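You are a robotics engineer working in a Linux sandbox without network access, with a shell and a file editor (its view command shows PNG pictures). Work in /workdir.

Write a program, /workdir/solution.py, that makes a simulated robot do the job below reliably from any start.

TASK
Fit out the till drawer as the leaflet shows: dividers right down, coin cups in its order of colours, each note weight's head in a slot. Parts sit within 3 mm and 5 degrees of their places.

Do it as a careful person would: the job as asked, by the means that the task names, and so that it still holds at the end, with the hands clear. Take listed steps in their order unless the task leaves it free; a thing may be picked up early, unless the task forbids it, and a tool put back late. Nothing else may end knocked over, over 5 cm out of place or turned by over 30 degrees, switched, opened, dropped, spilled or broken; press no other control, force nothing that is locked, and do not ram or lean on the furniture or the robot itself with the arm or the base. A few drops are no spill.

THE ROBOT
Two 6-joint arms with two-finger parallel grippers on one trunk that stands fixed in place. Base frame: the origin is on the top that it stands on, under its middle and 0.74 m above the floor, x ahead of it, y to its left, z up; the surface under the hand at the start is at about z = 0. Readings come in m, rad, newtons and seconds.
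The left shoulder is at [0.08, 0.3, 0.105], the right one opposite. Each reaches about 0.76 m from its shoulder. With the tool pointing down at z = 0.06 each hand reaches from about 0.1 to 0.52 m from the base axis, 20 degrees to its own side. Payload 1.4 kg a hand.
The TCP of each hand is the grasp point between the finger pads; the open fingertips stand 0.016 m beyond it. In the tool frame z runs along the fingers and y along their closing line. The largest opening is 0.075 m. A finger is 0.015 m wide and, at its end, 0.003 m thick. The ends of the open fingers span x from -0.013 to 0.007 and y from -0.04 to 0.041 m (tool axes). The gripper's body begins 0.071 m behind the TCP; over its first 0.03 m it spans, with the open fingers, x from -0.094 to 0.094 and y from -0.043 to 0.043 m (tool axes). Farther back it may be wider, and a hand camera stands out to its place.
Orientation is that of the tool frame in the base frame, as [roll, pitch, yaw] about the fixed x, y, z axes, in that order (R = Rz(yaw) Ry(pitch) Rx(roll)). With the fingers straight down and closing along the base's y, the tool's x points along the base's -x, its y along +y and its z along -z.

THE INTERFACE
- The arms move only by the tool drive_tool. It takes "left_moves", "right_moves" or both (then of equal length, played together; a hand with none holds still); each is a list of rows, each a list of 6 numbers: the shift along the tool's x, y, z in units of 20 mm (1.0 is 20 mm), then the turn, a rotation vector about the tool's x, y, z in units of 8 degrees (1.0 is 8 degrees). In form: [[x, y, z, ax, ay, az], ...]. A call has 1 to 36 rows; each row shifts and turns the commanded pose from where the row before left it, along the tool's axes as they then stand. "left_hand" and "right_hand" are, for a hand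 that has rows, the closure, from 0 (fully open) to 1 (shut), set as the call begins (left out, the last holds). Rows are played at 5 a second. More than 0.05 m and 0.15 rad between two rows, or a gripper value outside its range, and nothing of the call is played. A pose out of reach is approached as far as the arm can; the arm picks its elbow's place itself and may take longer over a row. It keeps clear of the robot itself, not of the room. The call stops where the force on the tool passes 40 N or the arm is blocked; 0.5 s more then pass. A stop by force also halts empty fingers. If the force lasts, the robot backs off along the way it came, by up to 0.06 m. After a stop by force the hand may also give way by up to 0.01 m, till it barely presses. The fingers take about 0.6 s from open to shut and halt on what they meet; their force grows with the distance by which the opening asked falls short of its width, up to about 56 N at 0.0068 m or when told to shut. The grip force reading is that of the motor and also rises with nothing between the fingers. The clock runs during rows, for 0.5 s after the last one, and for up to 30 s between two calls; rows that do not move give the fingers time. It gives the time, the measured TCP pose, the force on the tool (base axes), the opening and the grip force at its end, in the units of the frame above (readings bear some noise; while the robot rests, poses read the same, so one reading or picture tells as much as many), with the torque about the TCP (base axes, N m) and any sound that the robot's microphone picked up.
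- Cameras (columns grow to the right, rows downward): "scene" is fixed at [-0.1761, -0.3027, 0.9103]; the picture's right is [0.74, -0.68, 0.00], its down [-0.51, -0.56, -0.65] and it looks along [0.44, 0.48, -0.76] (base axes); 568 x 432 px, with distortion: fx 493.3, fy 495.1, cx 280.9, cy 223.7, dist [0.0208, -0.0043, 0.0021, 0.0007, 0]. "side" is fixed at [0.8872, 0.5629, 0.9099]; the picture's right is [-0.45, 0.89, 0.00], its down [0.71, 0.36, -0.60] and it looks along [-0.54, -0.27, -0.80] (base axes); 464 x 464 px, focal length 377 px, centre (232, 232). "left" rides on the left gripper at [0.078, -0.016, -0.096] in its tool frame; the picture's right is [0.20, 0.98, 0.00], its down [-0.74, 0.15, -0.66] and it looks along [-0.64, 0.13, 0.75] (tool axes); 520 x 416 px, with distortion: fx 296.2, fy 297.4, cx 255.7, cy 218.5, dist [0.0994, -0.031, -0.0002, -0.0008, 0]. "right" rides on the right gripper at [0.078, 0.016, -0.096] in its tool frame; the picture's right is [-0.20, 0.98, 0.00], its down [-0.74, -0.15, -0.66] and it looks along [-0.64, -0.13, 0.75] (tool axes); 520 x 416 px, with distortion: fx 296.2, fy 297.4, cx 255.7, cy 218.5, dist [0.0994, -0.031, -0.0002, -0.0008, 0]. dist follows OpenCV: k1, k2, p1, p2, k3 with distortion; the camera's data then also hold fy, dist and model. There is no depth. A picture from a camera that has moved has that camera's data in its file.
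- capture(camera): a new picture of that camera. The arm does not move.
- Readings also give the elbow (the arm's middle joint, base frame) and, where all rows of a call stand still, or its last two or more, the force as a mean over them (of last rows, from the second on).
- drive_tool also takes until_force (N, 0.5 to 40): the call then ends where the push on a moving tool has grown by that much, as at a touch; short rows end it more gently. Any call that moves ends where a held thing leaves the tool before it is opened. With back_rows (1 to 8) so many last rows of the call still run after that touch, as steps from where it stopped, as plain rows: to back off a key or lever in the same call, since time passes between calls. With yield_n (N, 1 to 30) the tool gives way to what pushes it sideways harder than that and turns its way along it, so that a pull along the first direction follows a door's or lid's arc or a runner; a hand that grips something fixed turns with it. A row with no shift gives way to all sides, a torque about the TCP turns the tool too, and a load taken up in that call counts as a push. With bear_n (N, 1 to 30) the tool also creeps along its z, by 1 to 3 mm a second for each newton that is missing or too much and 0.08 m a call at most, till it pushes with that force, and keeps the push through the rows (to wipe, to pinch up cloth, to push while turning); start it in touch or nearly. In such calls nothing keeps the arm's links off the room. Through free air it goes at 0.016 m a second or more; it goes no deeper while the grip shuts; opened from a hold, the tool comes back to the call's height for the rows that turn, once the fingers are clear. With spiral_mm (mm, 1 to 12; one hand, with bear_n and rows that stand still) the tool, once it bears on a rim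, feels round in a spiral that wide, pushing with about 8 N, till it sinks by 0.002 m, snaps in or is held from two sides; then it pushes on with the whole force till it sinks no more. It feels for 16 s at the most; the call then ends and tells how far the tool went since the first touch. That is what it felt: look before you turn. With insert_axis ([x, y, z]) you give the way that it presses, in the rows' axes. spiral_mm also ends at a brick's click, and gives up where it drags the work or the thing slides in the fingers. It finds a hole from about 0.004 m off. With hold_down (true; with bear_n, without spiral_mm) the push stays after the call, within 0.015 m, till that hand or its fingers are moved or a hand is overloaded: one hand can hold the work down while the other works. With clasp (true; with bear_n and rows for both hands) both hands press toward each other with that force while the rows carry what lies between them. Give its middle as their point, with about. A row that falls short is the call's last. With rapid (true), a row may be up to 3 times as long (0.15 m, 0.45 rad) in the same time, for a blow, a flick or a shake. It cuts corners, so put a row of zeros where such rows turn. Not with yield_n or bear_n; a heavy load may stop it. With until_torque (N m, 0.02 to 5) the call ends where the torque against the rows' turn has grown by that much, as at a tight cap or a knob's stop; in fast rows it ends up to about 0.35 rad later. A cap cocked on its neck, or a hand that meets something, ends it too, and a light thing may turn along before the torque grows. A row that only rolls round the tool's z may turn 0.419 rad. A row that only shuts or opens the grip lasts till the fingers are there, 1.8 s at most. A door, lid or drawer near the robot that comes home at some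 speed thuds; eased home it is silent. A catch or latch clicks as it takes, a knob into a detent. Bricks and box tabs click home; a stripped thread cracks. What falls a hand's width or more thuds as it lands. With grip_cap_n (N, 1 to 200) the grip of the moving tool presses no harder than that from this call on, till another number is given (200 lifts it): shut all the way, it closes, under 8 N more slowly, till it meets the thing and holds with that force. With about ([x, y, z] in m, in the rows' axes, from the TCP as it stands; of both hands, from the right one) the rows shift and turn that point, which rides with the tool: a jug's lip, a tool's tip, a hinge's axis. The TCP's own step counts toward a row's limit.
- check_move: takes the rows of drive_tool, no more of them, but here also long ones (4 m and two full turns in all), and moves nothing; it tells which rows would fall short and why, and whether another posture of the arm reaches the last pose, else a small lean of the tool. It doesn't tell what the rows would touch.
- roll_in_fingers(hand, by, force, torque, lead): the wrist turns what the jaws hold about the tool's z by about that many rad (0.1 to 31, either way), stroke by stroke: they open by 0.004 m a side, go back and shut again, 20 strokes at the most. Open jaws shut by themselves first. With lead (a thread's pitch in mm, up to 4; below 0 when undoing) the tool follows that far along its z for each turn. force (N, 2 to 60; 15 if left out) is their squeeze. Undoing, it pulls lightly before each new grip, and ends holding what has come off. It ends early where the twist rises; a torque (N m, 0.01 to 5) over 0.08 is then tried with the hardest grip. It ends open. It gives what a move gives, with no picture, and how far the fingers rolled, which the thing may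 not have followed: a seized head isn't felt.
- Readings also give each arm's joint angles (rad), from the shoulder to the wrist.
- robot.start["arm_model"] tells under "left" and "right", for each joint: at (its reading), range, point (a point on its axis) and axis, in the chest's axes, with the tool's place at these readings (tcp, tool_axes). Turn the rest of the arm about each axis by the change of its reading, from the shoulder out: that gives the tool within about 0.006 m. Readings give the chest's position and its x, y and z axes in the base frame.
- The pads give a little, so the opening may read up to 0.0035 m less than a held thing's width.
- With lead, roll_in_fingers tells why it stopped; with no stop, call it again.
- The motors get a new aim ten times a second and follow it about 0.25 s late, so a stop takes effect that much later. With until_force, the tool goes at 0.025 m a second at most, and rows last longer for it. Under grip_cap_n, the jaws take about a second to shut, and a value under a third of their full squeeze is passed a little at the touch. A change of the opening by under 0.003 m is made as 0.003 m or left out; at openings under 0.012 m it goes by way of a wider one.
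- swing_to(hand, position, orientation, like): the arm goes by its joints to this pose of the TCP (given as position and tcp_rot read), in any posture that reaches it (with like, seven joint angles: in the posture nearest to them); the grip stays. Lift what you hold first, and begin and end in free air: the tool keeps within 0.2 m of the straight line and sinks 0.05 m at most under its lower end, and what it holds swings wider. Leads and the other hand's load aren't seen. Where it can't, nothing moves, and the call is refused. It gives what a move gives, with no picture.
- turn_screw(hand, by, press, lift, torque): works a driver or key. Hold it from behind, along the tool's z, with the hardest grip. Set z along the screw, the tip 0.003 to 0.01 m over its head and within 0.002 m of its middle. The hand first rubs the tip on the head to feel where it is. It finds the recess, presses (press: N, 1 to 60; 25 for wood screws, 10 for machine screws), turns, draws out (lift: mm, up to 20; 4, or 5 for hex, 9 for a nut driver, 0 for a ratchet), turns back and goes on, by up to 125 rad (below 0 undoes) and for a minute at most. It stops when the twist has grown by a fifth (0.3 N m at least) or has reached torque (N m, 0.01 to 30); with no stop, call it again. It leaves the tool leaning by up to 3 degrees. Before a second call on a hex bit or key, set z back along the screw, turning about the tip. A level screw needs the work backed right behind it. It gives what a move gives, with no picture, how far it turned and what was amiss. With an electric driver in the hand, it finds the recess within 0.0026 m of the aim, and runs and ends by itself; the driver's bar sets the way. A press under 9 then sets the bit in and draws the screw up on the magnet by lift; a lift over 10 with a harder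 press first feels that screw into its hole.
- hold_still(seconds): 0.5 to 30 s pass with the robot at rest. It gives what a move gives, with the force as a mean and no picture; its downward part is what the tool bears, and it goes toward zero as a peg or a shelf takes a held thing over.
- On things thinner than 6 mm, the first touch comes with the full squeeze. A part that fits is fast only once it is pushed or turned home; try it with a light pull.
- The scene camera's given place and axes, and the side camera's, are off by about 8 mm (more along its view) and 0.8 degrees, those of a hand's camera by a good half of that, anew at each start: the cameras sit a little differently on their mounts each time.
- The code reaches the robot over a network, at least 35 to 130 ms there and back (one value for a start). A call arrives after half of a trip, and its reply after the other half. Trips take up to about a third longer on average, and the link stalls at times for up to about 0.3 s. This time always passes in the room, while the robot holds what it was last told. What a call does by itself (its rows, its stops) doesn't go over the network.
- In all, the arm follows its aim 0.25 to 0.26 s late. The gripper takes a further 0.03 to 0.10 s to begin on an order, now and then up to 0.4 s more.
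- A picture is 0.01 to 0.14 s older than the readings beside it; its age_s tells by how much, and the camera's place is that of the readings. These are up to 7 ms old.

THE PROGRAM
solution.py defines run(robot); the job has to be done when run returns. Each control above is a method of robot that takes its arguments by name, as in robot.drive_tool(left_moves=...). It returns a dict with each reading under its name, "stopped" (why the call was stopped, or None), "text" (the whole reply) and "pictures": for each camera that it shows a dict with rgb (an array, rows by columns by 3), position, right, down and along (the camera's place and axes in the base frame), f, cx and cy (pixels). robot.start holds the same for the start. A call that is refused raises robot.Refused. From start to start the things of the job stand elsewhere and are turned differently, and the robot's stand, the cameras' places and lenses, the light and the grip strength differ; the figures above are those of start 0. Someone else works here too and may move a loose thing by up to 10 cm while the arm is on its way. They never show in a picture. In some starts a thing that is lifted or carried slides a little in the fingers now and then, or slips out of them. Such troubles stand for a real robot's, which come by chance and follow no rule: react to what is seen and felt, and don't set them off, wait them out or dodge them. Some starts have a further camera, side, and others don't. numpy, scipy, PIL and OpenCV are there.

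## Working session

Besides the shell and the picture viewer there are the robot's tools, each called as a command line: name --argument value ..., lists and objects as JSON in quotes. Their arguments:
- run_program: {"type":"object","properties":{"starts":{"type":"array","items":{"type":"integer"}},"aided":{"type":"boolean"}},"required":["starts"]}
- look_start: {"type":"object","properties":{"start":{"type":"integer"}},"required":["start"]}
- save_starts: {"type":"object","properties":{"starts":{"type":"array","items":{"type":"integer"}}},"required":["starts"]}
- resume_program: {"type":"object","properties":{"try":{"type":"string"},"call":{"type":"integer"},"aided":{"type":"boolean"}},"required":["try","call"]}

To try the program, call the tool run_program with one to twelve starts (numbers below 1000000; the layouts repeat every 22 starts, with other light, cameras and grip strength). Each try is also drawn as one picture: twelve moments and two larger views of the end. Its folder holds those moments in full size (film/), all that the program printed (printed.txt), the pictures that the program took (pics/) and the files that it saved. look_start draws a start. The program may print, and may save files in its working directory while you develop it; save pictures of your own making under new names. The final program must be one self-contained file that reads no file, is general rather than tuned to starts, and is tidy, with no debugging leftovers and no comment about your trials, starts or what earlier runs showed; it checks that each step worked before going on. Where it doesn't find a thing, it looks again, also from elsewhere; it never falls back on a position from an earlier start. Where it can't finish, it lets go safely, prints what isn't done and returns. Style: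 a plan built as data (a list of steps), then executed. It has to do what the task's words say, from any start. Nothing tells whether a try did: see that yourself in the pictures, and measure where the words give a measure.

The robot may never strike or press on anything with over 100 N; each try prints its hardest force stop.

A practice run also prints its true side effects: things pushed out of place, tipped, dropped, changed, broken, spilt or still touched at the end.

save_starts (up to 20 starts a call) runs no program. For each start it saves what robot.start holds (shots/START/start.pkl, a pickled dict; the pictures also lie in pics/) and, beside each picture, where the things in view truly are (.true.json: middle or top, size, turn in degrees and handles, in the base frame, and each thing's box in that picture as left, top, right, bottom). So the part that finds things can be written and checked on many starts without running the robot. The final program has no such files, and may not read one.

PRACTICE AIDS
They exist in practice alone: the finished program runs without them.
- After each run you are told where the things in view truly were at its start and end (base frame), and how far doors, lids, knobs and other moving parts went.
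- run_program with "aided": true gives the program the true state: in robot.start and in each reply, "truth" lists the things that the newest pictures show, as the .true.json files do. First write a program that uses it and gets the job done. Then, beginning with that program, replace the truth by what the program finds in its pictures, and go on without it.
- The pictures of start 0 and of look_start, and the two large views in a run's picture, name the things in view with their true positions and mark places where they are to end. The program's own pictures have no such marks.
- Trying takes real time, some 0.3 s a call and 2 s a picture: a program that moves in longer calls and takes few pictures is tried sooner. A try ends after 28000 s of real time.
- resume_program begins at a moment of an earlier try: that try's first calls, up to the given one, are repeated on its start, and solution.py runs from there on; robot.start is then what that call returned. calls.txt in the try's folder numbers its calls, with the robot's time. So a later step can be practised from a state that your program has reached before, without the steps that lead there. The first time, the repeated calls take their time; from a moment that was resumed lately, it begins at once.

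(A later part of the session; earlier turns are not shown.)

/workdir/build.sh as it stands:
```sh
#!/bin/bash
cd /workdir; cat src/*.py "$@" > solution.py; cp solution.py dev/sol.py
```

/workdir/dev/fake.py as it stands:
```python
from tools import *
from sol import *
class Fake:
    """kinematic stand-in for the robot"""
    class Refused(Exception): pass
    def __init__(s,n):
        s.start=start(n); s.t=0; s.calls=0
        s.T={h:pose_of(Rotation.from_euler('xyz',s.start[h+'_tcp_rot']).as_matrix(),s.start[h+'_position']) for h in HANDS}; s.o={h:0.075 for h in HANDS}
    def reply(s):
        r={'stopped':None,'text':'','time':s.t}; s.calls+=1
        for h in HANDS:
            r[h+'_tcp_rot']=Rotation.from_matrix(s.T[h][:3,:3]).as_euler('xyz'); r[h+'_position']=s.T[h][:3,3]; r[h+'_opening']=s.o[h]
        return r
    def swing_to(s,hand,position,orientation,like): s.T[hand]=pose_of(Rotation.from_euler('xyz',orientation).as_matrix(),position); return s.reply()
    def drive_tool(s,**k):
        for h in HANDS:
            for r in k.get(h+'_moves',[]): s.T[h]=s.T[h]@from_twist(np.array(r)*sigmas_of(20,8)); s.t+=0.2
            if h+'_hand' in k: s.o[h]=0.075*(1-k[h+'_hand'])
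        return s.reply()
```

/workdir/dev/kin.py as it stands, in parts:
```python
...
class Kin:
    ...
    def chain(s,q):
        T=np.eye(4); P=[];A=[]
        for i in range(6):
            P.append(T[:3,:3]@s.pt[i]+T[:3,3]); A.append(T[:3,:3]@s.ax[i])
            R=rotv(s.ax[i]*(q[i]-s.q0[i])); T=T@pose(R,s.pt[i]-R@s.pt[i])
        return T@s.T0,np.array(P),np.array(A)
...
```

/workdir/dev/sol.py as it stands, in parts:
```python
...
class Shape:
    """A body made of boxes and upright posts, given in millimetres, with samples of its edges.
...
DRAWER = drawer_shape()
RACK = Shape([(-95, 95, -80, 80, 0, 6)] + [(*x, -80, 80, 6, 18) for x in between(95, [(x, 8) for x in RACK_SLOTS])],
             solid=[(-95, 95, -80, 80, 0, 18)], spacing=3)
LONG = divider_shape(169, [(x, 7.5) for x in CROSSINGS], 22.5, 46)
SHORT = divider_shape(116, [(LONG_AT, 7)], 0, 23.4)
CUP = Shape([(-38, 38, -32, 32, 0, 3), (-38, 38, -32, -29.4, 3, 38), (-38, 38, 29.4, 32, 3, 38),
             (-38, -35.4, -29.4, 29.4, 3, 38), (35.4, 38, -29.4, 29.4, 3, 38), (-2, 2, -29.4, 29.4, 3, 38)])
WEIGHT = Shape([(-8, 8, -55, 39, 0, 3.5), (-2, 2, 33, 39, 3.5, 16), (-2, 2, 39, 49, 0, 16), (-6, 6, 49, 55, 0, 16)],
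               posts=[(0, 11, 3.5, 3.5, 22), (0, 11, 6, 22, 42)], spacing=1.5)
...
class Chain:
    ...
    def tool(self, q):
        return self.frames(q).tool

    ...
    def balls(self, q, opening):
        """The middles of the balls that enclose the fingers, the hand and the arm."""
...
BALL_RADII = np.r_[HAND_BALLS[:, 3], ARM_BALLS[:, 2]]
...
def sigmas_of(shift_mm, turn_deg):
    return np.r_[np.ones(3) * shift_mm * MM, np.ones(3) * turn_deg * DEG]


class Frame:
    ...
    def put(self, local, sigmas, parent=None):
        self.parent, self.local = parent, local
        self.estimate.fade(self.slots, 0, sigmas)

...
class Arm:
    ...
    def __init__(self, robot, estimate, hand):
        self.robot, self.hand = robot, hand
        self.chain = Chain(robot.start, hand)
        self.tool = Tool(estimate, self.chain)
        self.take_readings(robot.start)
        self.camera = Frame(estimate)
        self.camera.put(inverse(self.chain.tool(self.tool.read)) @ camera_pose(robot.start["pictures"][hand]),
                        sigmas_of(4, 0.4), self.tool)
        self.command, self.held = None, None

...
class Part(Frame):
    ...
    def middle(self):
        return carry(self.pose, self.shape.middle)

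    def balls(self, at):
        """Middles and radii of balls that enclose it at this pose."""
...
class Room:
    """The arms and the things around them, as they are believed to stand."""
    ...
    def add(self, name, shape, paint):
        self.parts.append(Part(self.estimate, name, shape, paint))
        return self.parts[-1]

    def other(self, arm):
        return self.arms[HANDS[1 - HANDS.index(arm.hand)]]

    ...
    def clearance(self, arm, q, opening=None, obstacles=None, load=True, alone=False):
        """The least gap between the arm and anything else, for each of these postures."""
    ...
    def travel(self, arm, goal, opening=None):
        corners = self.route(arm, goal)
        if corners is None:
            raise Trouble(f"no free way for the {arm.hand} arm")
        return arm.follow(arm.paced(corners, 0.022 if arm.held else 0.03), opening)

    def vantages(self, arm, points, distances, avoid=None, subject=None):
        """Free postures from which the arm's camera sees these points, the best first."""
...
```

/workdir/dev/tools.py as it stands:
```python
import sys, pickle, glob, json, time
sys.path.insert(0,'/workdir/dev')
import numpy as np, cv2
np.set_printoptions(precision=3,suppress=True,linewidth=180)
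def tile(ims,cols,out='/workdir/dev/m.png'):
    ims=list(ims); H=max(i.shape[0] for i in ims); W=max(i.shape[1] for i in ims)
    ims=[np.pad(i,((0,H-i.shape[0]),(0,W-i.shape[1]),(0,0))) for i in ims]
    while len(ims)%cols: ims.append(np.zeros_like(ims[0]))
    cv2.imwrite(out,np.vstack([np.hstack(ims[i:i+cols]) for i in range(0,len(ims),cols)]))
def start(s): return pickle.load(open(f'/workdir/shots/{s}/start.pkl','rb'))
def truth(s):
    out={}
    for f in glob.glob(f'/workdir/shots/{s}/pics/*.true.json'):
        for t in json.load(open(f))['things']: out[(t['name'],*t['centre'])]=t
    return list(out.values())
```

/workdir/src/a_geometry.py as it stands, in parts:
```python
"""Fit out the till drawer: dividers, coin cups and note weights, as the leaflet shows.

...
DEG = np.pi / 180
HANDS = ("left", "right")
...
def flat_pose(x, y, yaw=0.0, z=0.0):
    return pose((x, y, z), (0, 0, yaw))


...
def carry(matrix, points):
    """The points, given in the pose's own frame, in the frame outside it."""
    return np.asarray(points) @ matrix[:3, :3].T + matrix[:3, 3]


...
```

```bash
cd /workdir; df -h . | tail -1; du -sh runs/*; ls runs/009_start11 runs/009_start11/pics | head -20; cat runs/009_start11/pics/003_left.json runs/009_start11/pics/004_left.json 2>/dev/null | head -c 900; head -5 runs/009_start11/calls.txt | cut -c1-200; cat > dev/t.py <<'E'
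from fake import *
R=Fake(0); room=Room(R); room.surveyed=True
a=room.arms['left']
for q in ([0,-0.4,1.7,1.45,1.2,1.57],[0,-0.4,1.65,1.45,1.25,1.75],[0,-0.25,1.55,1.45,1.25,1.75],[0,-0.15,1.45,1.45,1.2,1.8],[0,-0.25,1.6,1.45,1.1,1.7]):
    q=np.array(q); T=a.chain.tool(q); C=T@a.camera.local
    o=[]
    for u,v in((-0.8,-0.7),(0.8,-0.7),(-0.8,-0.2),(0.8,-0.2),(-0.8,0.2),(0.8,0.2)):
        d=C[:3,:3]@[u,v,1]; o+=list((C[:3,3]-d*C[2,3]/d[2])[:2]-a.chain.base[:2])
    b=a.chain.balls(q,0)
    print(np.round(q,2),T[:3,3],C[:3,3],np.round(o,2),(b[:,0]+BALL_RADII).max().round(2),(b[:-6,2]-BALL_RADII[:-6]).min().round(2),room.clearance(a,q))
E
cd dev; python t.py
```

```text
/dev/vda        252G  1.9G   80G   3% /
1.3M	runs/002_start1
19M	runs/004_start0
32M	runs/005_start0
212M	runs/006_start0
5.1M	runs/007_start1
8.1M	runs/008_start1
67M	runs/009_start11
runs/009_start11:
calls.txt
film
film.png
log.pkl
pics
printed.txt
solution.py

runs/009_start11/pics:
000_left.json
000_left.png
000_right.json
000_right.png
000_scene.json
000_scene.png
000_side.json
000_side.png
004_left.json
004_left.png
{"position": [0.2064, 0.2125, 0.2197], "right": [0.1266, 0.935, -0.3312], "down": [0.8781, 0.0497, 0.4758], "along": [0.4613, -0.3511, -0.8148], "f": 296.2, "cx": 255.7, "cy": 218.5, "fy": 297.4, "dist": [0.0994, -0.031, -0.0002, -0.0008, 0], "model": "radial", "age_s": 0.025}1 1.2 s drive_tool
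2 2.4 s swing_to
3 3.5 s hold_still
4 3.6 s capture
5 4.7 s swing_to
[ 0.   -0.4   1.7   1.45  1.2   1.57] [0.278 0.199 0.274] [0.248 0.161 0.39 ] [ 0.72 -0.22  0.09 -0.28  0.75  0.02  0.04 -0.14  0.77  0.28 -0.01 -0.01] 0.34 0.26 0.04
[ 0.   -0.4   1.65  1.45  1.25  1.75] [0.291 0.207 0.288] [0.269 0.167 0.405] [ 0.76 -0.13  0.13 -0.3   0.73  0.11  0.05 -0.17  0.71  0.37 -0.02 -0.05] 0.34 0.27 0.04
[ 0.   -0.25  1.55  1.45  1.25  1.75] [0.325 0.207 0.285] [0.309 0.167 0.403] [ 0.74 -0.13  0.15 -0.3   0.72  0.1   0.07 -0.17  0.7   0.34 -0.01 -0.05] 0.38 0.27 0.04
[ 0.   -0.15  1.45  1.45  1.2   1.8 ] [0.351 0.2   0.296] [0.338 0.168 0.416] [ 0.77 -0.14  0.17 -0.34  0.73  0.08  0.09 -0.2   0.68  0.3   0.   -0.08] 0.41 0.28 0.04
[ 0.   -0.25  1.6   1.45  1.1   1.7 ] [0.314 0.186 0.284] [0.298 0.163 0.406] [ 0.71 -0.23  0.1  -0.36  0.68 -0.02  0.04 -0.21  0.65  0.19 -0.03 -0.07] 0.38 0.27 0.04
```

```bash
cd /workdir; cat > dev/rec.py <<'E'


# ---- dev: recorder and truth helpers
import pickle
class Rec:
    def __init__(s,robot): s.robot=robot; s.start=robot.start; s.Refused=robot.Refused; s.log=[]; s.truth=robot.start.get('truth'); s.tag=''
    def __getattr__(s,name):
        f=getattr(s.robot,name)
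        def call(**k):
            r=f(**k); e={a:b for a,b in r.items() if a!='pictures'}
            e['pictures']={c:{**p,'rgb':cv2.imencode('.png',p['rgb'],[cv2.IMWRITE_PNG_COMPRESSION,1])[1]} for c,p in r.get('pictures',{}).items()}
            s.log.append(dict(call=name,args=k,reply=e,tag=s.tag))
            if r.get('truth'): s.truth=r['truth']
            return r
        return call
    def save(s): pickle.dump((s.start,s.log),open('log.pkl','wb'))
def true_pose(t):
    T=flat_pose(*t['centre'][:2],t['yaw']*DEG,t['foot_top_z'][0])
    return T@flat_pose(0,0.013) if t['name']=='till drawer' else T
SHAPES={'till drawer':DRAWER,'divider rack':RACK,'long divider':LONG,'short divider':SHORT,'coin cup':CUP,'note weight':WEIGHT,'till drawer leaflet':Shape([(-210,210,-97,97,0,265)],spacing=50)}
E
cat > dev/exp6.py <<'E'

HIGH=np.array([0,-0.35,1.62,1.45,1.25,1.72])
def run(robot):
    R=Rec(robot); room=Room(R); seen={}
    def note():
        for t in R.truth or []: seen[(t['name'],*np.round(t['centre'],2))]=t
    note()
    def snap(c,tag): R.tag=tag; R.capture(camera=c); note(); R.tag=''
    try:
        for a in room.arms.values(): room.travel(a,HIGH+[-0.6,0,0,0,0,0],0)
        for a in room.arms.values():
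            for b in (0.7,0.27,-0.16,-0.59,-1.02,-1.45,-1.88):
                room.travel(a,HIGH+[b,0,0,0,0,0]); snap(a.hand,'sweep')
        for c in ('scene','side'):
            if c in R.start['pictures']: snap(c,'fixed')
        for t in seen.values():
            p=room.add(t['name'],SHAPES[t['name']],None); p.put(true_pose(t),sigmas_of(1,1))
        room.surveyed=any('leaflet' in p.name for p in room.parts)
        for p in room.parts:
            if 'divider' in p.name and 'rack' not in p.name: continue
            big=p.shape.radius>0.1
            hands=HANDS if p.name=='till drawer' else ['left' if p.middle[1]>0 else 'right']
            for h in hands:
                a=room.arms[h]; o=room.other(a)
                if abs(o.tool.posture[0]+1.88)>0.3: room.travel(o,HIGH+[-1.88,0,0,0,0,0])
                for k in range(2 if big and 'leaf' not in p.name else 1):
                    V=room.vantages(a,carry(p.pose,p.shape.corners),(0.27,0.5) if big else (0.19,0.35),subject=p)
                    for q in V[k*15:]:
                        try: room.travel(a,q); snap(h,p.name); break
                        except Trouble as e: print(e)
    finally:
        R.start['all']=list(seen.values()); R.save()
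E
./build.sh dev/rec.py dev/exp6.py
```

```text
(no output)
```

run_program --starts '[44,46]' --aided true

```text
start 44: the program crashed; ended at 44 s after 34 calls; force stops 0; side effects: none; picture: runs/010_start44/film.png
truly, at the start (base frame, m): till drawer middle [0.343, 0.311, 0.033], turned -95.0 degrees; long divider middle [0.321, 0.736, 0.029], turned 9.0 degrees; short divider middle [0.329, 0.687, 0.029], turned 9.0 degrees; short divider middle [0.336, 0.637, 0.029], turned 9.0 degrees; short divider middle [0.344, 0.588, 0.029], turned 9.0 degrees; coin cup middle [0.337, -0.126, 0.019], turned 120.0 degrees; coin cup middle [0.177, -0.001, 0.019], turned -17.0 degrees; coin cup middle [0.186, -0.118, 0.019], turned -144.0 degrees; coin cup middle [0.311, 0.048, 0.019], turned 8.0 degrees; note weight middle [0.556, 0.067, 0.021], turned -103.0 degrees; note weight middle [0.462, 0.019, 0.021], turned -89.0 degrees; note weight middle [0.551, -0.062, 0.021], turned 110.0 degrees; note weight middle [0.498, -0.171, 0.021], turned -53.0 degrees; till drawer leaflet middle [0.685, 0.342, 0.133], turned -90.0 degrees; divider rack middle [0.332, 0.662, 0.009], turned -81.0 degrees
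truly, at the end (base frame, m): till drawer middle [0.343, 0.311, 0.033], turned -95.0 degrees; long divider middle [0.321, 0.736, 0.029], turned 9.0 degrees; short divider middle [0.329, 0.687, 0.029], turned 9.0 degrees; short divider middle [0.336, 0.637, 0.029], turned 9.0 degrees; short divider middle [0.344, 0.588, 0.029], turned 9.0 degrees; coin cup middle [0.337, -0.126, 0.019], turned 120.0 degrees; coin cup middle [0.177, -0.001, 0.019], turned -17.0 degrees; coin cup middle [0.186, -0.118, 0.019], turned -144.0 degrees; coin cup middle [0.311, 0.048, 0.019], turned 8.0 degrees; note weight middle [0.556, 0.067, 0.021], turned -103.0 degrees; note weight middle [0.462, 0.019, 0.021], turned -89.0 degrees; note weight middle [0.551, -0.062, 0.021], turned 110.0 degrees; note weight middle [0.498, -0.171, 0.021], turned -53.0 degrees; divider rack middle [0.332, 0.662, 0.009], turned -81.0 degrees; touch-up tin middle [0.132, -0.885, 0.02], turned -90.0 degrees
Traceback (most recent call last):
  File "solution.py", line 805, in run
    p=room.add(t['name'],SHAPES[t['name']],None); p.put(true_pose(t),sigmas_of(1,1))
                         ~~~~~~^^^^^^^^^^^
KeyError: 'touch-up tin'

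start 46: the program ran to its end; ended at 137 s after 69 calls; force stops 0; side effects: none; picture: runs/010_start46/film.png
truly, at the start (base frame, m): till drawer middle [0.308, -0.141, 0.033], turned -93.0 degrees; long divider middle [0.363, 0.283, 0.029], turned -12.0 degrees; short divider middle [0.353, 0.234, 0.029], turned -12.0 degrees; short divider middle [0.343, 0.185, 0.029], turned -12.0 degrees; short divider middle [0.333, 0.136, 0.029], turned -12.0 degrees; coin cup middle [0.32, -0.635, 0.019], turned -118.0 degrees; coin cup middle [0.263, -0.511, 0.019], turned 94.0 degrees; coin cup middle [0.047, -0.479, 0.019], turned -178.0 degrees; coin cup middle [0.249, -0.401, 0.019], turned -168.0 degrees; note weight middle [0.429, -0.417, 0.021], turned -87.0 degrees; note weight middle [0.567, -0.472, 0.021], turned -109.0 degrees; note weight middle [0.398, -0.54, 0.021], turned 91.0 degrees; note weight middle [0.581, -0.621, 0.021], turned 103.0 degrees; divider rack middle [0.348, 0.209, 0.009], turned -102.0 degrees
truly, at the end (base frame, m): till drawer middle [0.308, -0.141, 0.033], turned -93.0 degrees; long divider middle [0.363, 0.283, 0.029], turned -12.0 degrees; short divider middle [0.353, 0.234, 0.029], turned -12.0 degrees; short divider middle [0.343, 0.185, 0.029], turned -12.0 degrees; short divider middle [0.333, 0.136, 0.029], turned -12.0 degrees; coin cup middle [0.32, -0.635, 0.019], turned -118.0 degrees; coin cup middle [0.263, -0.511, 0.019], turned 94.0 degrees; coin cup middle [0.047, -0.479, 0.019], turned -178.0 degrees; coin cup middle [0.249, -0.401, 0.019], turned -168.0 degrees; note weight middle [0.429, -0.417, 0.021], turned -87.0 degrees; note weight middle [0.567, -0.472, 0.021], turned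 -109.0 degrees; note weight middle [0.398, -0.54, 0.021], turned 91.0 degrees; note weight middle [0.581, -0.621, 0.021], turned 103.0 degrees; till drawer leaflet middle [0.602, -0.133, 0.133], turned -92.0 degrees
```

```bash
cd /workdir; sed -i "s/            p=room.add(t\['name'\],SHAPES\[t\['name'\]\],None)/            if t['name'] not in SHAPES: print(t); continue\n            p=room.add(t['name'],SHAPES[t['name']],None)/" dev/exp6.py; ./build.sh dev/rec.py dev/exp6.py; cat >> dev/tools.py <<'E'
def load(run):
    st,log=pickle.load(open(glob.glob(f'/workdir/runs/{run}*/log.pkl')[0],'rb'))
    for e in log:
        for p in e['reply']['pictures'].values(): p['rgb']=cv2.imdecode(p['rgb'],1)
    return st,log
def pics(log): return [(i,c,p) for i,e in enumerate(log) for c,p in e['reply']['pictures'].items()]
def label(im,t,sc=1):
    im=cv2.resize(im,None,fx=sc,fy=sc,interpolation=cv2.INTER_AREA if sc<1 else cv2.INTER_CUBIC) if sc!=1 else im.copy()
    cv2.putText(im,str(t),(3,14),0,0.5,(0,255,255),1); return im
E
cd dev; python - <<'E'
from tools import *
st,log=load('010_start46')
tile([label(p['rgb'][:416,:520,::-1],f'{i} {c}',0.5) for i,c,p in pics(log)],6)
names=set()
for s in range(40): names|={t['name'] for t in truth(s)}
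print(names)
E
```

```text
{'till drawer leaflet', 'coin cup', 'divider rack', 'short divider', 'till drawer', 'note weight', 'long divider'}
```

View /workdir/dev/m.png

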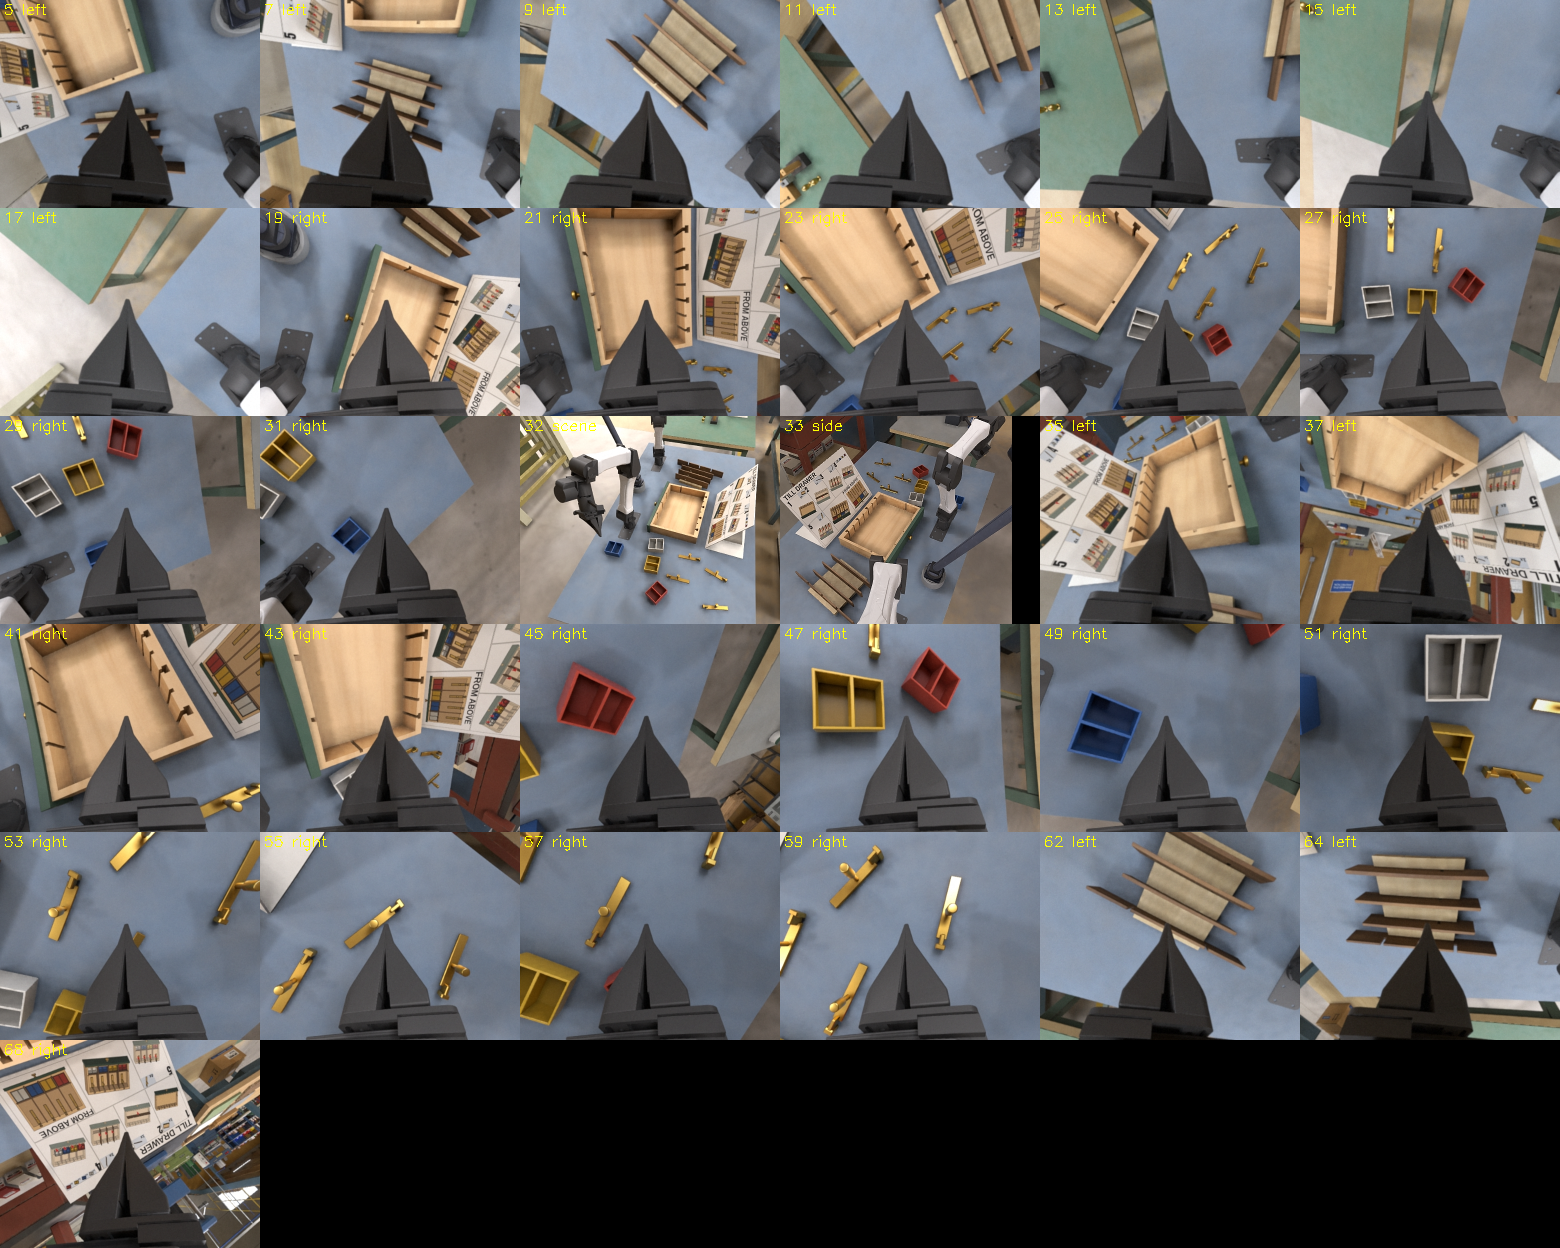

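run_program --starts '[66,47,48,53,54,58,60,62,64,65]' --aided true

```text
start 66: the program ran to its end; ended at 157 s after 71 calls; force stops 0; side effects: none; picture: runs/011_start66/film.png
truly, at the start (base frame, m): till drawer middle [0.343, 0.311, 0.033], turned -95.0 degrees; long divider middle [0.321, 0.736, 0.029], turned 9.0 degrees; short divider middle [0.329, 0.687, 0.029], turned 9.0 degrees; short divider middle [0.336, 0.637, 0.029], turned 9.0 degrees; short divider middle [0.344, 0.588, 0.029], turned 9.0 degrees; coin cup middle [0.337, -0.126, 0.019], turned 120.0 degrees; coin cup middle [0.177, -0.001, 0.019], turned -17.0 degrees; coin cup middle [0.186, -0.118, 0.019], turned -144.0 degrees; coin cup middle [0.311, 0.048, 0.019], turned 8.0 degrees; note weight middle [0.556, 0.067, 0.021], turned -103.0 degrees; note weight middle [0.462, 0.019, 0.021], turned -89.0 degrees; note weight middle [0.551, -0.062, 0.021], turned 110.0 degrees; note weight middle [0.498, -0.171, 0.021], turned -53.0 degrees; till drawer leaflet middle [0.685, 0.342, 0.133], turned -90.0 degrees; divider rack middle [0.332, 0.662, 0.009], turned -81.0 degrees
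truly, at the end (base frame, m): till drawer middle [0.343, 0.311, 0.033], turned -95.0 degrees; long divider middle [0.321, 0.736, 0.029], turned 9.0 degrees; short divider middle [0.329, 0.687, 0.029], turned 9.0 degrees; short divider middle [0.336, 0.637, 0.029], turned 9.0 degrees; short divider middle [0.344, 0.588, 0.029], turned 9.0 degrees; coin cup middle [0.337, -0.126, 0.019], turned 120.0 degrees; coin cup middle [0.177, -0.001, 0.019], turned -17.0 degrees; coin cup middle [0.186, -0.118, 0.019], turned -144.0 degrees; coin cup middle [0.311, 0.048, 0.019], turned 8.0 degrees; note weight middle [0.556, 0.067, 0.021], turned -103.0 degrees; note weight middle [0.462, 0.019, 0.021], turned -89.0 degrees; note weight middle [0.551, -0.062, 0.021], turned 110.0 degrees; note weight middle [0.498, -0.171, 0.021], turned -53.0 degrees; divider rack middle [0.332, 0.662, 0.009], turned -81.0 degrees; till drawer leaflet middle [0.685, 0.342, 0.133], turned -90.0 degrees

start 47: the program ran to its end; ended at 145 s after 70 calls; force stops 0; side effects: none; picture: runs/011_start47/film.png
truly, at the start (base frame, m): till drawer middle [0.319, 0.142, 0.033], turned -94.0 degrees; long divider middle [0.354, 0.585, 0.029], turned -23.0 degrees; short divider middle [0.335, 0.538, 0.029], turned -23.0 degrees; short divider middle [0.316, 0.492, 0.029], turned -23.0 degrees; short divider middle [0.296, 0.446, 0.029], turned -23.0 degrees; coin cup middle [0.286, -0.215, 0.019], turned 94.0 degrees; coin cup middle [0.107, -0.129, 0.019], turned -84.0 degrees; coin cup middle [0.185, -0.328, 0.019], turned 25.0 degrees; coin cup middle [0.315, -0.116, 0.019], turned -84.0 degrees; note weight middle [0.448, -0.086, 0.021], turned -86.0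 degrees; note weight middle [0.629, -0.064, 0.021], turned -86.0 degrees; note weight middle [0.391, -0.234, 0.021], turned 69.0 degrees; note weight middle [0.614, -0.184, 0.021], turned 55.0 degrees; divider rack middle [0.325, 0.515, 0.009], turned -113.0 degrees
truly, at the end (base frame, m): till drawer middle [0.319, 0.142, 0.033], turned -94.0 degrees; long divider middle [0.354, 0.585, 0.029], turned -23.0 degrees; short divider middle [0.335, 0.538, 0.029], turned -23.0 degrees; short divider middle [0.316, 0.492, 0.029], turned -23.0 degrees; short divider middle [0.296, 0.446, 0.029], turned -23.0 degrees; coin cup middle [0.286, -0.215, 0.019], turned 94.0 degrees; coin cup middle [0.107, -0.129, 0.019], turned -84.0 degrees; coin cup middle [0.185, -0.328, 0.019], turned 25.0 degrees; coin cup middle [0.315, -0.116, 0.019], turned -84.0 degrees; note weight middle [0.448, -0.086, 0.021], turned -86.0 degrees; note weight middle [0.629, -0.064, 0.021], turned -86.0 degrees; note weight middle [0.391, -0.234, 0.021], turned 69.0 degrees; note weight middle [0.614, -0.184, 0.021], turned 55.0 degrees; till drawer leaflet middle [0.611, 0.206, 0.133], turned -94.0 degrees; divider rack middle [0.325, 0.515, 0.009], turned -113.0 degrees
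no free way for the right arm
no free way for the right arm

start 48: the program crashed; ended at 158 s after 64 calls; force stops 0; side effects: none; picture: runs/011_start48/film.png
truly, at the start (base frame, m): till drawer middle [0.314, 0.322, 0.033], turned 179.0 degrees; long divider middle [0.282, 0.678, 0.029], turned 15.0 degrees; short divider middle [0.295, 0.63, 0.029], turned 15.0 degrees; short divider middle [0.308, 0.582, 0.029], turned 15.0 degrees; short divider middle [0.321, 0.533, 0.029], turned 15.0 degrees; coin cup middle [0.36, -0.165, 0.019], turned -12.0 degrees; coin cup middle [0.225, 0.039, 0.019], turned -26.0 degrees; coin cup middle [0.232, -0.136, 0.019], turned 137.0 degrees; coin cup middle [0.373, 0.003, 0.019], turned -87.0 degrees; note weight middle [0.402, 0.102, 0.021], turned -87.0 degrees; note weight middle [0.555, 0.022, 0.021], turned -72.0 degrees; note weight middle [0.567, -0.052, 0.021], turned -102.0 degrees; note weight middle [0.549, -0.138, 0.021], turned -107.0 degrees; till drawer leaflet middle [0.677, 0.312, 0.133], turned -91.0 degrees; divider rack middle [0.301, 0.606, 0.009], turned -75.0 degrees
truly, at the end (base frame, m): till drawer middle [0.314, 0.322, 0.033], turned 179.0 degrees; long divider middle [0.282, 0.678, 0.029], turned 15.0 degrees; short divider middle [0.295, 0.63, 0.029], turned 15.0 degrees; short divider middle [0.308, 0.582, 0.029], turned 15.0 degrees; short divider middle [0.321, 0.533, 0.029], turned 15.0 degrees; coin cup middle [0.36, -0.165, 0.019], turned -12.0 degrees; coin cup middle [0.225, 0.039, 0.019], turned -26.0 degrees; coin cup middle [0.232, -0.136, 0.019], turned 137.0 degrees; coin cup middle [0.373, 0.003, 0.019], turned -87.0 degrees; note weight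 middle [0.402, 0.102, 0.021], turned -87.0 degrees; note weight middle [0.555, 0.022, 0.021], turned -72.0 degrees; note weight middle [0.567, -0.052, 0.021], turned -102.0 degrees; note weight middle [0.549, -0.138, 0.021], turned -107.0 degrees; till drawer leaflet middle [0.677, 0.312, 0.133], turned -91.0 degrees
Traceback (most recent call last):
  File "solution.py", line 814, in run
    if abs(o.tool.posture[0]+1.88)>0.3: room.travel(o,HIGH+[-1.88,0,0,0,0,0])
                                        ~~~~~~~~~~~^^^^^^^^^^^^^^^^^^^^^^^^^^
  File "solution.py", line 734, in travel
    raise Trouble(f"no free way for the {arm.hand} arm")
<run_path>.Trouble: no free way for the left arm

start 53: the program ran to its end; ended at 133 s after 68 calls; force stops 0; side effects: none; picture: runs/011_start53/film.png
truly, at the start (base frame, m): till drawer middle [0.3, 0.161, 0.033], turned -95.0 degrees; long divider middle [0.366, 0.59, 0.029], turned -7.0 degrees; short divider middle [0.36, 0.54, 0.029], turned -7.0 degrees; short divider middle [0.353, 0.491, 0.029], turned -7.0 degrees; short divider middle [0.347, 0.441, 0.029], turned -7.0 degrees; coin cup middle [0.383, -0.343, 0.019], turned -152.0 degrees; coin cup middle [0.153, -0.123, 0.019], turned -69.0 degrees; coin cup middle [0.241, -0.284, 0.019], turned -125.0 degrees; coin cup middle [0.263, -0.166, 0.019], turned -95.0 degrees; note weight middle [0.448, -0.083, 0.021], turned 76.0 degrees; note weight middle [0.425, -0.139, 0.021], turned -91.0 degrees; note weight middle [0.374, -0.209, 0.021], turned 82.0 degrees; note weight middle [0.545, -0.238, 0.021], turned 173.0 degrees; divider rack middle [0.357, 0.516, 0.009], turned -97.0 degrees
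truly, at the end (base frame, m): till drawer middle [0.3, 0.161, 0.033], turned -95.0 degrees; long divider middle [0.366, 0.59, 0.029], turned -7.0 degrees; short divider middle [0.36, 0.54, 0.029], turned -7.0 degrees; short divider middle [0.353, 0.491, 0.029], turned -7.0 degrees; short divider middle [0.347, 0.441, 0.029], turned -7.0 degrees; coin cup middle [0.383, -0.343, 0.019], turned -152.0 degrees; coin cup middle [0.153, -0.123, 0.019], turned -69.0 degrees; coin cup middle [0.241, -0.284, 0.019], turned -125.0 degrees; coin cup middle [0.263, -0.166, 0.019], turned -95.0 degrees; note weight middle [0.448, -0.083, 0.021], turned 76.0 degrees; note weight middle [0.425, -0.139, 0.021], turned -91.0 degrees; note weight middle [0.374, -0.209, 0.021], turned 82.0 degrees; note weight middle [0.545, -0.238, 0.021], turned 173.0 degrees; till drawer leaflet middle [0.618, 0.172, 0.133], turned -90.0 degrees

start 54: the program ran to its end; ended at 179 s after 74 calls; force stops 0; side effects: none; picture: runs/011_start54/film.png
truly, at the start (base frame, m): till drawer middle [0.332, 0.326, 0.033], turned -7.0 degrees; long divider middle [0.27, 0.685, 0.029], turned 1.0 degrees; short divider middle [0.271, 0.635, 0.029], turned 1.0 degrees; short divider middle [0.271, 0.585, 0.029], turned 1.0 degrees; short divider middle [0.272, 0.535, 0.029], turned 1.0 degrees; coin cup middle [0.463, -0.12, 0.019], turned -133.0 degrees; coin cup middle [0.18, 0.003, 0.019], turned -83.0 degrees; coin cup middle [0.351, -0.135, 0.019], turned 161.0 degrees; coin cup middle [0.295, 0.033, 0.019], turned -16.0 degrees; note weight middle [0.493, 0.062, 0.021], turned -59.0 degrees; note weight middle [0.437, 0.13, 0.021], turned -91.0 degrees; note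 weight middle [0.454, -0.034, 0.021], turned -83.0 degrees; note weight middle [0.598, -0.128, 0.021], turned 74.0 degrees; till drawer leaflet middle [0.669, 0.253, 0.133], turned -94.0 degrees; divider rack middle [0.271, 0.61, 0.009], turned -89.0 degrees
truly, at the end (base frame, m): till drawer middle [0.332, 0.326, 0.033], turned -7.0 degrees; long divider middle [0.27, 0.685, 0.029], turned 1.0 degrees; short divider middle [0.271, 0.635, 0.029], turned 1.0 degrees; short divider middle [0.271, 0.585, 0.029], turned 1.0 degrees; short divider middle [0.272, 0.535, 0.029], turned 1.0 degrees; coin cup middle [0.463, -0.12, 0.019], turned -133.0 degrees; coin cup middle [0.18, 0.003, 0.019], turned -83.0 degrees; coin cup middle [0.351, -0.135, 0.019], turned 161.0 degrees; coin cup middle [0.295, 0.033, 0.019], turned -16.0 degrees; note weight middle [0.493, 0.062, 0.021], turned -59.0 degrees; note weight middle [0.437, 0.13, 0.021], turned -91.0 degrees; note weight middle [0.454, -0.034, 0.021], turned -83.0 degrees; note weight middle [0.598, -0.128, 0.021], turned 74.0 degrees; divider rack middle [0.271, 0.61, 0.009], turned -89.0 degrees

start 58: the program ran to its end; ended at 122 s after 67 calls; force stops 0; side effects: none; picture: runs/011_start58/film.png
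truly, at the start (base frame, m): till drawer middle [0.287, 0.158, 0.033], turned -87.0 degrees; long divider middle [0.348, 0.566, 0.029], turned -13.0 degrees; short divider middle [0.337, 0.517, 0.029], turned -13.0 degrees; short divider middle [0.325, 0.468, 0.029], turned -13.0 degrees; short divider middle [0.313, 0.42, 0.029], turned -13.0 degrees; coin cup middle [0.296, -0.256, 0.019], turned 109.0 degrees; coin cup middle [0.053, -0.136, 0.019], turned -57.0 degrees; coin cup middle [0.174, -0.227, 0.019], turned 84.0 degrees; coin cup middle [0.291, -0.129, 0.019], turned -12.0 degrees; note weight middle [0.447, -0.091, 0.021], turned -91.0 degrees; note weight middle [0.473, -0.145, 0.021], turned -98.0 degrees; note weight middle [0.476, -0.2, 0.021], turned -91.0 degrees; note weight middle [0.438, -0.292, 0.021], turned -138.0 degrees; divider rack middle [0.331, 0.493, 0.009], turned -103.0 degrees
truly, at the end (base frame, m): till drawer middle [0.287, 0.158, 0.033], turned -87.0 degrees; long divider middle [0.348, 0.566, 0.029], turned -13.0 degrees; short divider middle [0.337, 0.517, 0.029], turned -13.0 degrees; short divider middle [0.325, 0.468, 0.029], turned -13.0 degrees; short divider middle [0.313, 0.42, 0.029], turned -13.0 degrees; coin cup middle [0.296, -0.256, 0.019], turned 109.0 degrees; coin cup middle [0.053, -0.136, 0.019], turned -57.0 degrees; coin cup middle [0.174, -0.227, 0.019], turned 84.0 degrees; coin cup middle [0.291, -0.129, 0.019], turned -12.0 degrees; note weight middle [0.447, -0.091, 0.021], turned -91.0 degrees; note weight middle [0.473, -0.145, 0.021], turned -98.0 degrees; note weight middle [0.476, -0.2, 0.021], turned -91.0 degrees; note weight middle [0.438, -0.292, 0.021], turned -138.0 degrees;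 till drawer leaflet middle [0.6, 0.16, 0.133], turned -82.0 degrees; divider rack middle [0.331, 0.493, 0.009], turned -103.0 degrees

start 60: the program ran to its end; ended at 180 s after 74 calls; force stops 0; side effects: none; picture: runs/011_start60/film.png
truly, at the start (base frame, m): till drawer middle [0.33, 0.299, 0.033], turned -2.0 degrees; long divider middle [0.291, 0.656, 0.029], turned 8.0 degrees; short divider middle [0.298, 0.607, 0.029], turned 8.0 degrees; short divider middle [0.305, 0.557, 0.029], turned 8.0 degrees; short divider middle [0.312, 0.508, 0.029], turned 8.0 degrees; coin cup middle [0.359, -0.122, 0.019], turned 27.0 degrees; coin cup middle [0.222, 0.023, 0.019], turned 87.0 degrees; coin cup middle [0.165, -0.102, 0.019], turned 24.0 degrees; coin cup middle [0.36, 0.087, 0.019], turned -99.0 degrees; note weight middle [0.527, 0.064, 0.021], turned -92.0 degrees; note weight middle [0.518, 0.014, 0.021], turned -80.0 degrees; note weight middle [0.524, -0.046, 0.021], turned -86.0 degrees; note weight middle [0.479, -0.146, 0.021], turned 86.0 degrees; till drawer leaflet middle [0.649, 0.303, 0.133], turned -89.0 degrees; divider rack middle [0.301, 0.582, 0.009], turned -82.0 degrees
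truly, at the end (base frame, m): till drawer middle [0.33, 0.299, 0.033], turned -2.0 degrees; long divider middle [0.291, 0.656, 0.029], turned 8.0 degrees; short divider middle [0.298, 0.607, 0.029], turned 8.0 degrees; short divider middle [0.305, 0.557, 0.029], turned 8.0 degrees; short divider middle [0.312, 0.508, 0.029], turned 8.0 degrees; coin cup middle [0.359, -0.122, 0.019], turned 27.0 degrees; coin cup middle [0.222, 0.023, 0.019], turned 87.0 degrees; coin cup middle [0.165, -0.102, 0.019], turned 24.0 degrees; coin cup middle [0.36, 0.087, 0.019], turned -99.0 degrees; note weight middle [0.527, 0.064, 0.021], turned -92.0 degrees; note weight middle [0.518, 0.014, 0.021], turned -80.0 degrees; note weight middle [0.524, -0.046, 0.021], turned -86.0 degrees; note weight middle [0.479, -0.146, 0.021], turned 86.0 degrees; divider rack middle [0.301, 0.582, 0.009], turned -82.0 degrees
{'name': 'touch-up tin', 'centre': [0.132, -0.885, 0.02], 'size': [0.051, 0.051, 0.04], 'yaw': -90.0, 'tilt': 0, 'foot_top_z': [0.0, 0.04]}

start 62: the program ran to its end; ended at 131 s after 68 calls; force stops 0; side effects: none; picture: runs/011_start62/film.png
truly, at the start (base frame, m): till drawer middle [0.304, 0.131, 0.033], turned -88.0 degrees; long divider middle [0.339, 0.565, 0.029], turned -21.0 degrees; short divider middle [0.321, 0.518, 0.029], turned -21.0 degrees; short divider middle [0.303, 0.471, 0.029], turned -21.0 degrees; short divider middle [0.286, 0.424, 0.029], turned -21.0 degrees; coin cup middle [0.354, -0.349, 0.019], turned -115.0 degrees; coin cup middle [0.09, -0.079, 0.019], turned -102.0 degrees; coin cup middle [0.279, -0.24, 0.019], turned 88.0 degrees; coin cup middle [0.287, -0.127, 0.019], turned -97.0 degrees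; note weight middle [0.537, -0.057, 0.021], turned 121.0 degrees; note weight middle [0.524, -0.161, 0.021], turned 81.0 degrees; note weight middle [0.611, -0.237, 0.021], turned -118.0 degrees; note weight middle [0.448, -0.269, 0.021], turned -5.0 degrees; divider rack middle [0.312, 0.495, 0.009], turned -111.0 degrees; till drawer leaflet middle [0.595, 0.229, 0.133], turned -95.0 degrees
truly, at the end (base frame, m): till drawer middle [0.304, 0.131, 0.033], turned -88.0 degrees; long divider middle [0.339, 0.565, 0.029], turned -21.0 degrees; short divider middle [0.321, 0.518, 0.029], turned -21.0 degrees; short divider middle [0.303, 0.471, 0.029], turned -21.0 degrees; short divider middle [0.286, 0.424, 0.029], turned -21.0 degrees; coin cup middle [0.354, -0.349, 0.019], turned -115.0 degrees; coin cup middle [0.09, -0.079, 0.019], turned -102.0 degrees; coin cup middle [0.279, -0.24, 0.019], turned 88.0 degrees; coin cup middle [0.287, -0.127, 0.019], turned -97.0 degrees; note weight middle [0.537, -0.057, 0.021], turned 121.0 degrees; note weight middle [0.524, -0.161, 0.021], turned 81.0 degrees; note weight middle [0.611, -0.237, 0.021], turned -118.0 degrees; note weight middle [0.448, -0.269, 0.021], turned -5.0 degrees; till drawer leaflet middle [0.595, 0.229, 0.133], turned -95.0 degrees; divider rack middle [0.312, 0.495, 0.009], turned -111.0 degrees

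start 64: the program crashed; ended at 163 s after 66 calls; force stops 0; side effects: none; picture: runs/011_start64/film.png
truly, at the start (base frame, m): till drawer middle [0.32, 0.315, 0.033], turned 89.0 degrees; long divider middle [0.262, 0.709, 0.029], turned 5.0 degrees; short divider middle [0.267, 0.66, 0.029], turned 5.0 degrees; short divider middle [0.272, 0.61, 0.029], turned 5.0 degrees; short divider middle [0.276, 0.56, 0.029], turned 5.0 degrees; coin cup middle [0.38, -0.085, 0.019], turned -37.0 degrees; coin cup middle [0.148, 0.028, 0.019], turned 49.0 degrees; coin cup middle [0.214, -0.166, 0.019], turned 145.0 degrees; coin cup middle [0.317, 0.038, 0.019], turned -62.0 degrees; note weight middle [0.598, 0.113, 0.021], turned -87.0 degrees; note weight middle [0.536, 0.048, 0.021], turned 89.0 degrees; note weight middle [0.571, -0.081, 0.021], turned -158.0 degrees; note weight middle [0.51, -0.19, 0.021], turned -90.0 degrees; till drawer leaflet middle [0.619, 0.395, 0.133], turned -94.0 degrees; divider rack middle [0.269, 0.635, 0.009], turned -85.0 degrees
truly, at the end (base frame, m): till drawer middle [0.32, 0.315, 0.033], turned 89.0 degrees; long divider middle [0.262, 0.709, 0.029], turned 5.0 degrees; short divider middle [0.267, 0.66, 0.029], turned 5.0 degrees; short divider middle [0.272, 0.61, 0.029], turned 5.0 degrees; short divider middle [0.276, 0.56, 0.029], turned 5.0 degrees; coin cup middle [0.38, -0.085, 0.019], turned -37.0 degrees; coin cup middle [0.148, 0.028, 0.019], turned 49.0 degrees; coin cup middle [0.214, -0.166, 0.019], turned 145.0 degrees; coin cup middle [0.317, 0.038, 0.019], turned -62.0 degrees; note weight middle [0.598, 0.113, 0.021], turned -87.0 degrees; note weight middle [0.536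, 0.048, 0.021], turned 89.0 degrees; note weight middle [0.571, -0.081, 0.021], turned -158.0 degrees; note weight middle [0.51, -0.19, 0.021], turned -90.0 degrees; till drawer leaflet middle [0.619, 0.395, 0.133], turned -94.0 degrees
no free way for the left arm
Traceback (most recent call last):
  File "solution.py", line 814, in run
    if abs(o.tool.posture[0]+1.88)>0.3: room.travel(o,HIGH+[-1.88,0,0,0,0,0])
                                        ~~~~~~~~~~~^^^^^^^^^^^^^^^^^^^^^^^^^^
  File "solution.py", line 734, in travel
    raise Trouble(f"no free way for the {arm.hand} arm")
<run_path>.Trouble: no free way for the left arm

start 65: the program ran to its end; ended at 150 s after 69 calls; force stops 0; side effects: none; picture: runs/011_start65/film.png
truly, at the start (base frame, m): till drawer middle [0.297, 0.246, 0.033], turned -83.0 degrees; long divider middle [0.397, 0.671, 0.029], turned 9.0 degrees; short divider middle [0.405, 0.621, 0.029], turned 9.0 degrees; short divider middle [0.413, 0.572, 0.029], turned 9.0 degrees; short divider middle [0.42, 0.522, 0.029], turned 9.0 degrees; coin cup middle [0.405, -0.197, 0.019], turned -70.0 degrees; coin cup middle [0.151, -0.032, 0.019], turned -63.0 degrees; coin cup middle [0.277, -0.192, 0.019], turned -162.0 degrees; coin cup middle [0.262, -0.058, 0.019], turned -109.0 degrees; note weight middle [0.472, -0.002, 0.021], turned -82.0 degrees; note weight middle [0.473, -0.06, 0.021], turned -96.0 degrees; note weight middle [0.445, -0.1, 0.021], turned -90.0 degrees; note weight middle [0.613, -0.039, 0.021], turned 91.0 degrees; divider rack middle [0.409, 0.597, 0.009], turned -81.0 degrees
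truly, at the end (base frame, m): till drawer middle [0.297, 0.246, 0.033], turned -83.0 degrees; long divider middle [0.397, 0.671, 0.029], turned 9.0 degrees; short divider middle [0.405, 0.621, 0.029], turned 9.0 degrees; short divider middle [0.413, 0.572, 0.029], turned 9.0 degrees; short divider middle [0.42, 0.522, 0.029], turned 9.0 degrees; coin cup middle [0.405, -0.197, 0.019], turned -70.0 degrees; coin cup middle [0.151, -0.032, 0.019], turned -63.0 degrees; coin cup middle [0.277, -0.192, 0.019], turned -162.0 degrees; coin cup middle [0.262, -0.058, 0.019], turned -109.0 degrees; note weight middle [0.472, -0.002, 0.021], turned -82.0 degrees; note weight middle [0.473, -0.06, 0.021], turned -96.0 degrees; note weight middle [0.445, -0.1, 0.021], turned -90.0 degrees; note weight middle [0.613, -0.039, 0.021], turned 91.0 degrees; till drawer leaflet middle [0.595, 0.25, 0.133], turned -87.0 degrees; divider rack middle [0.409, 0.597, 0.009], turned -81.0 degrees
```

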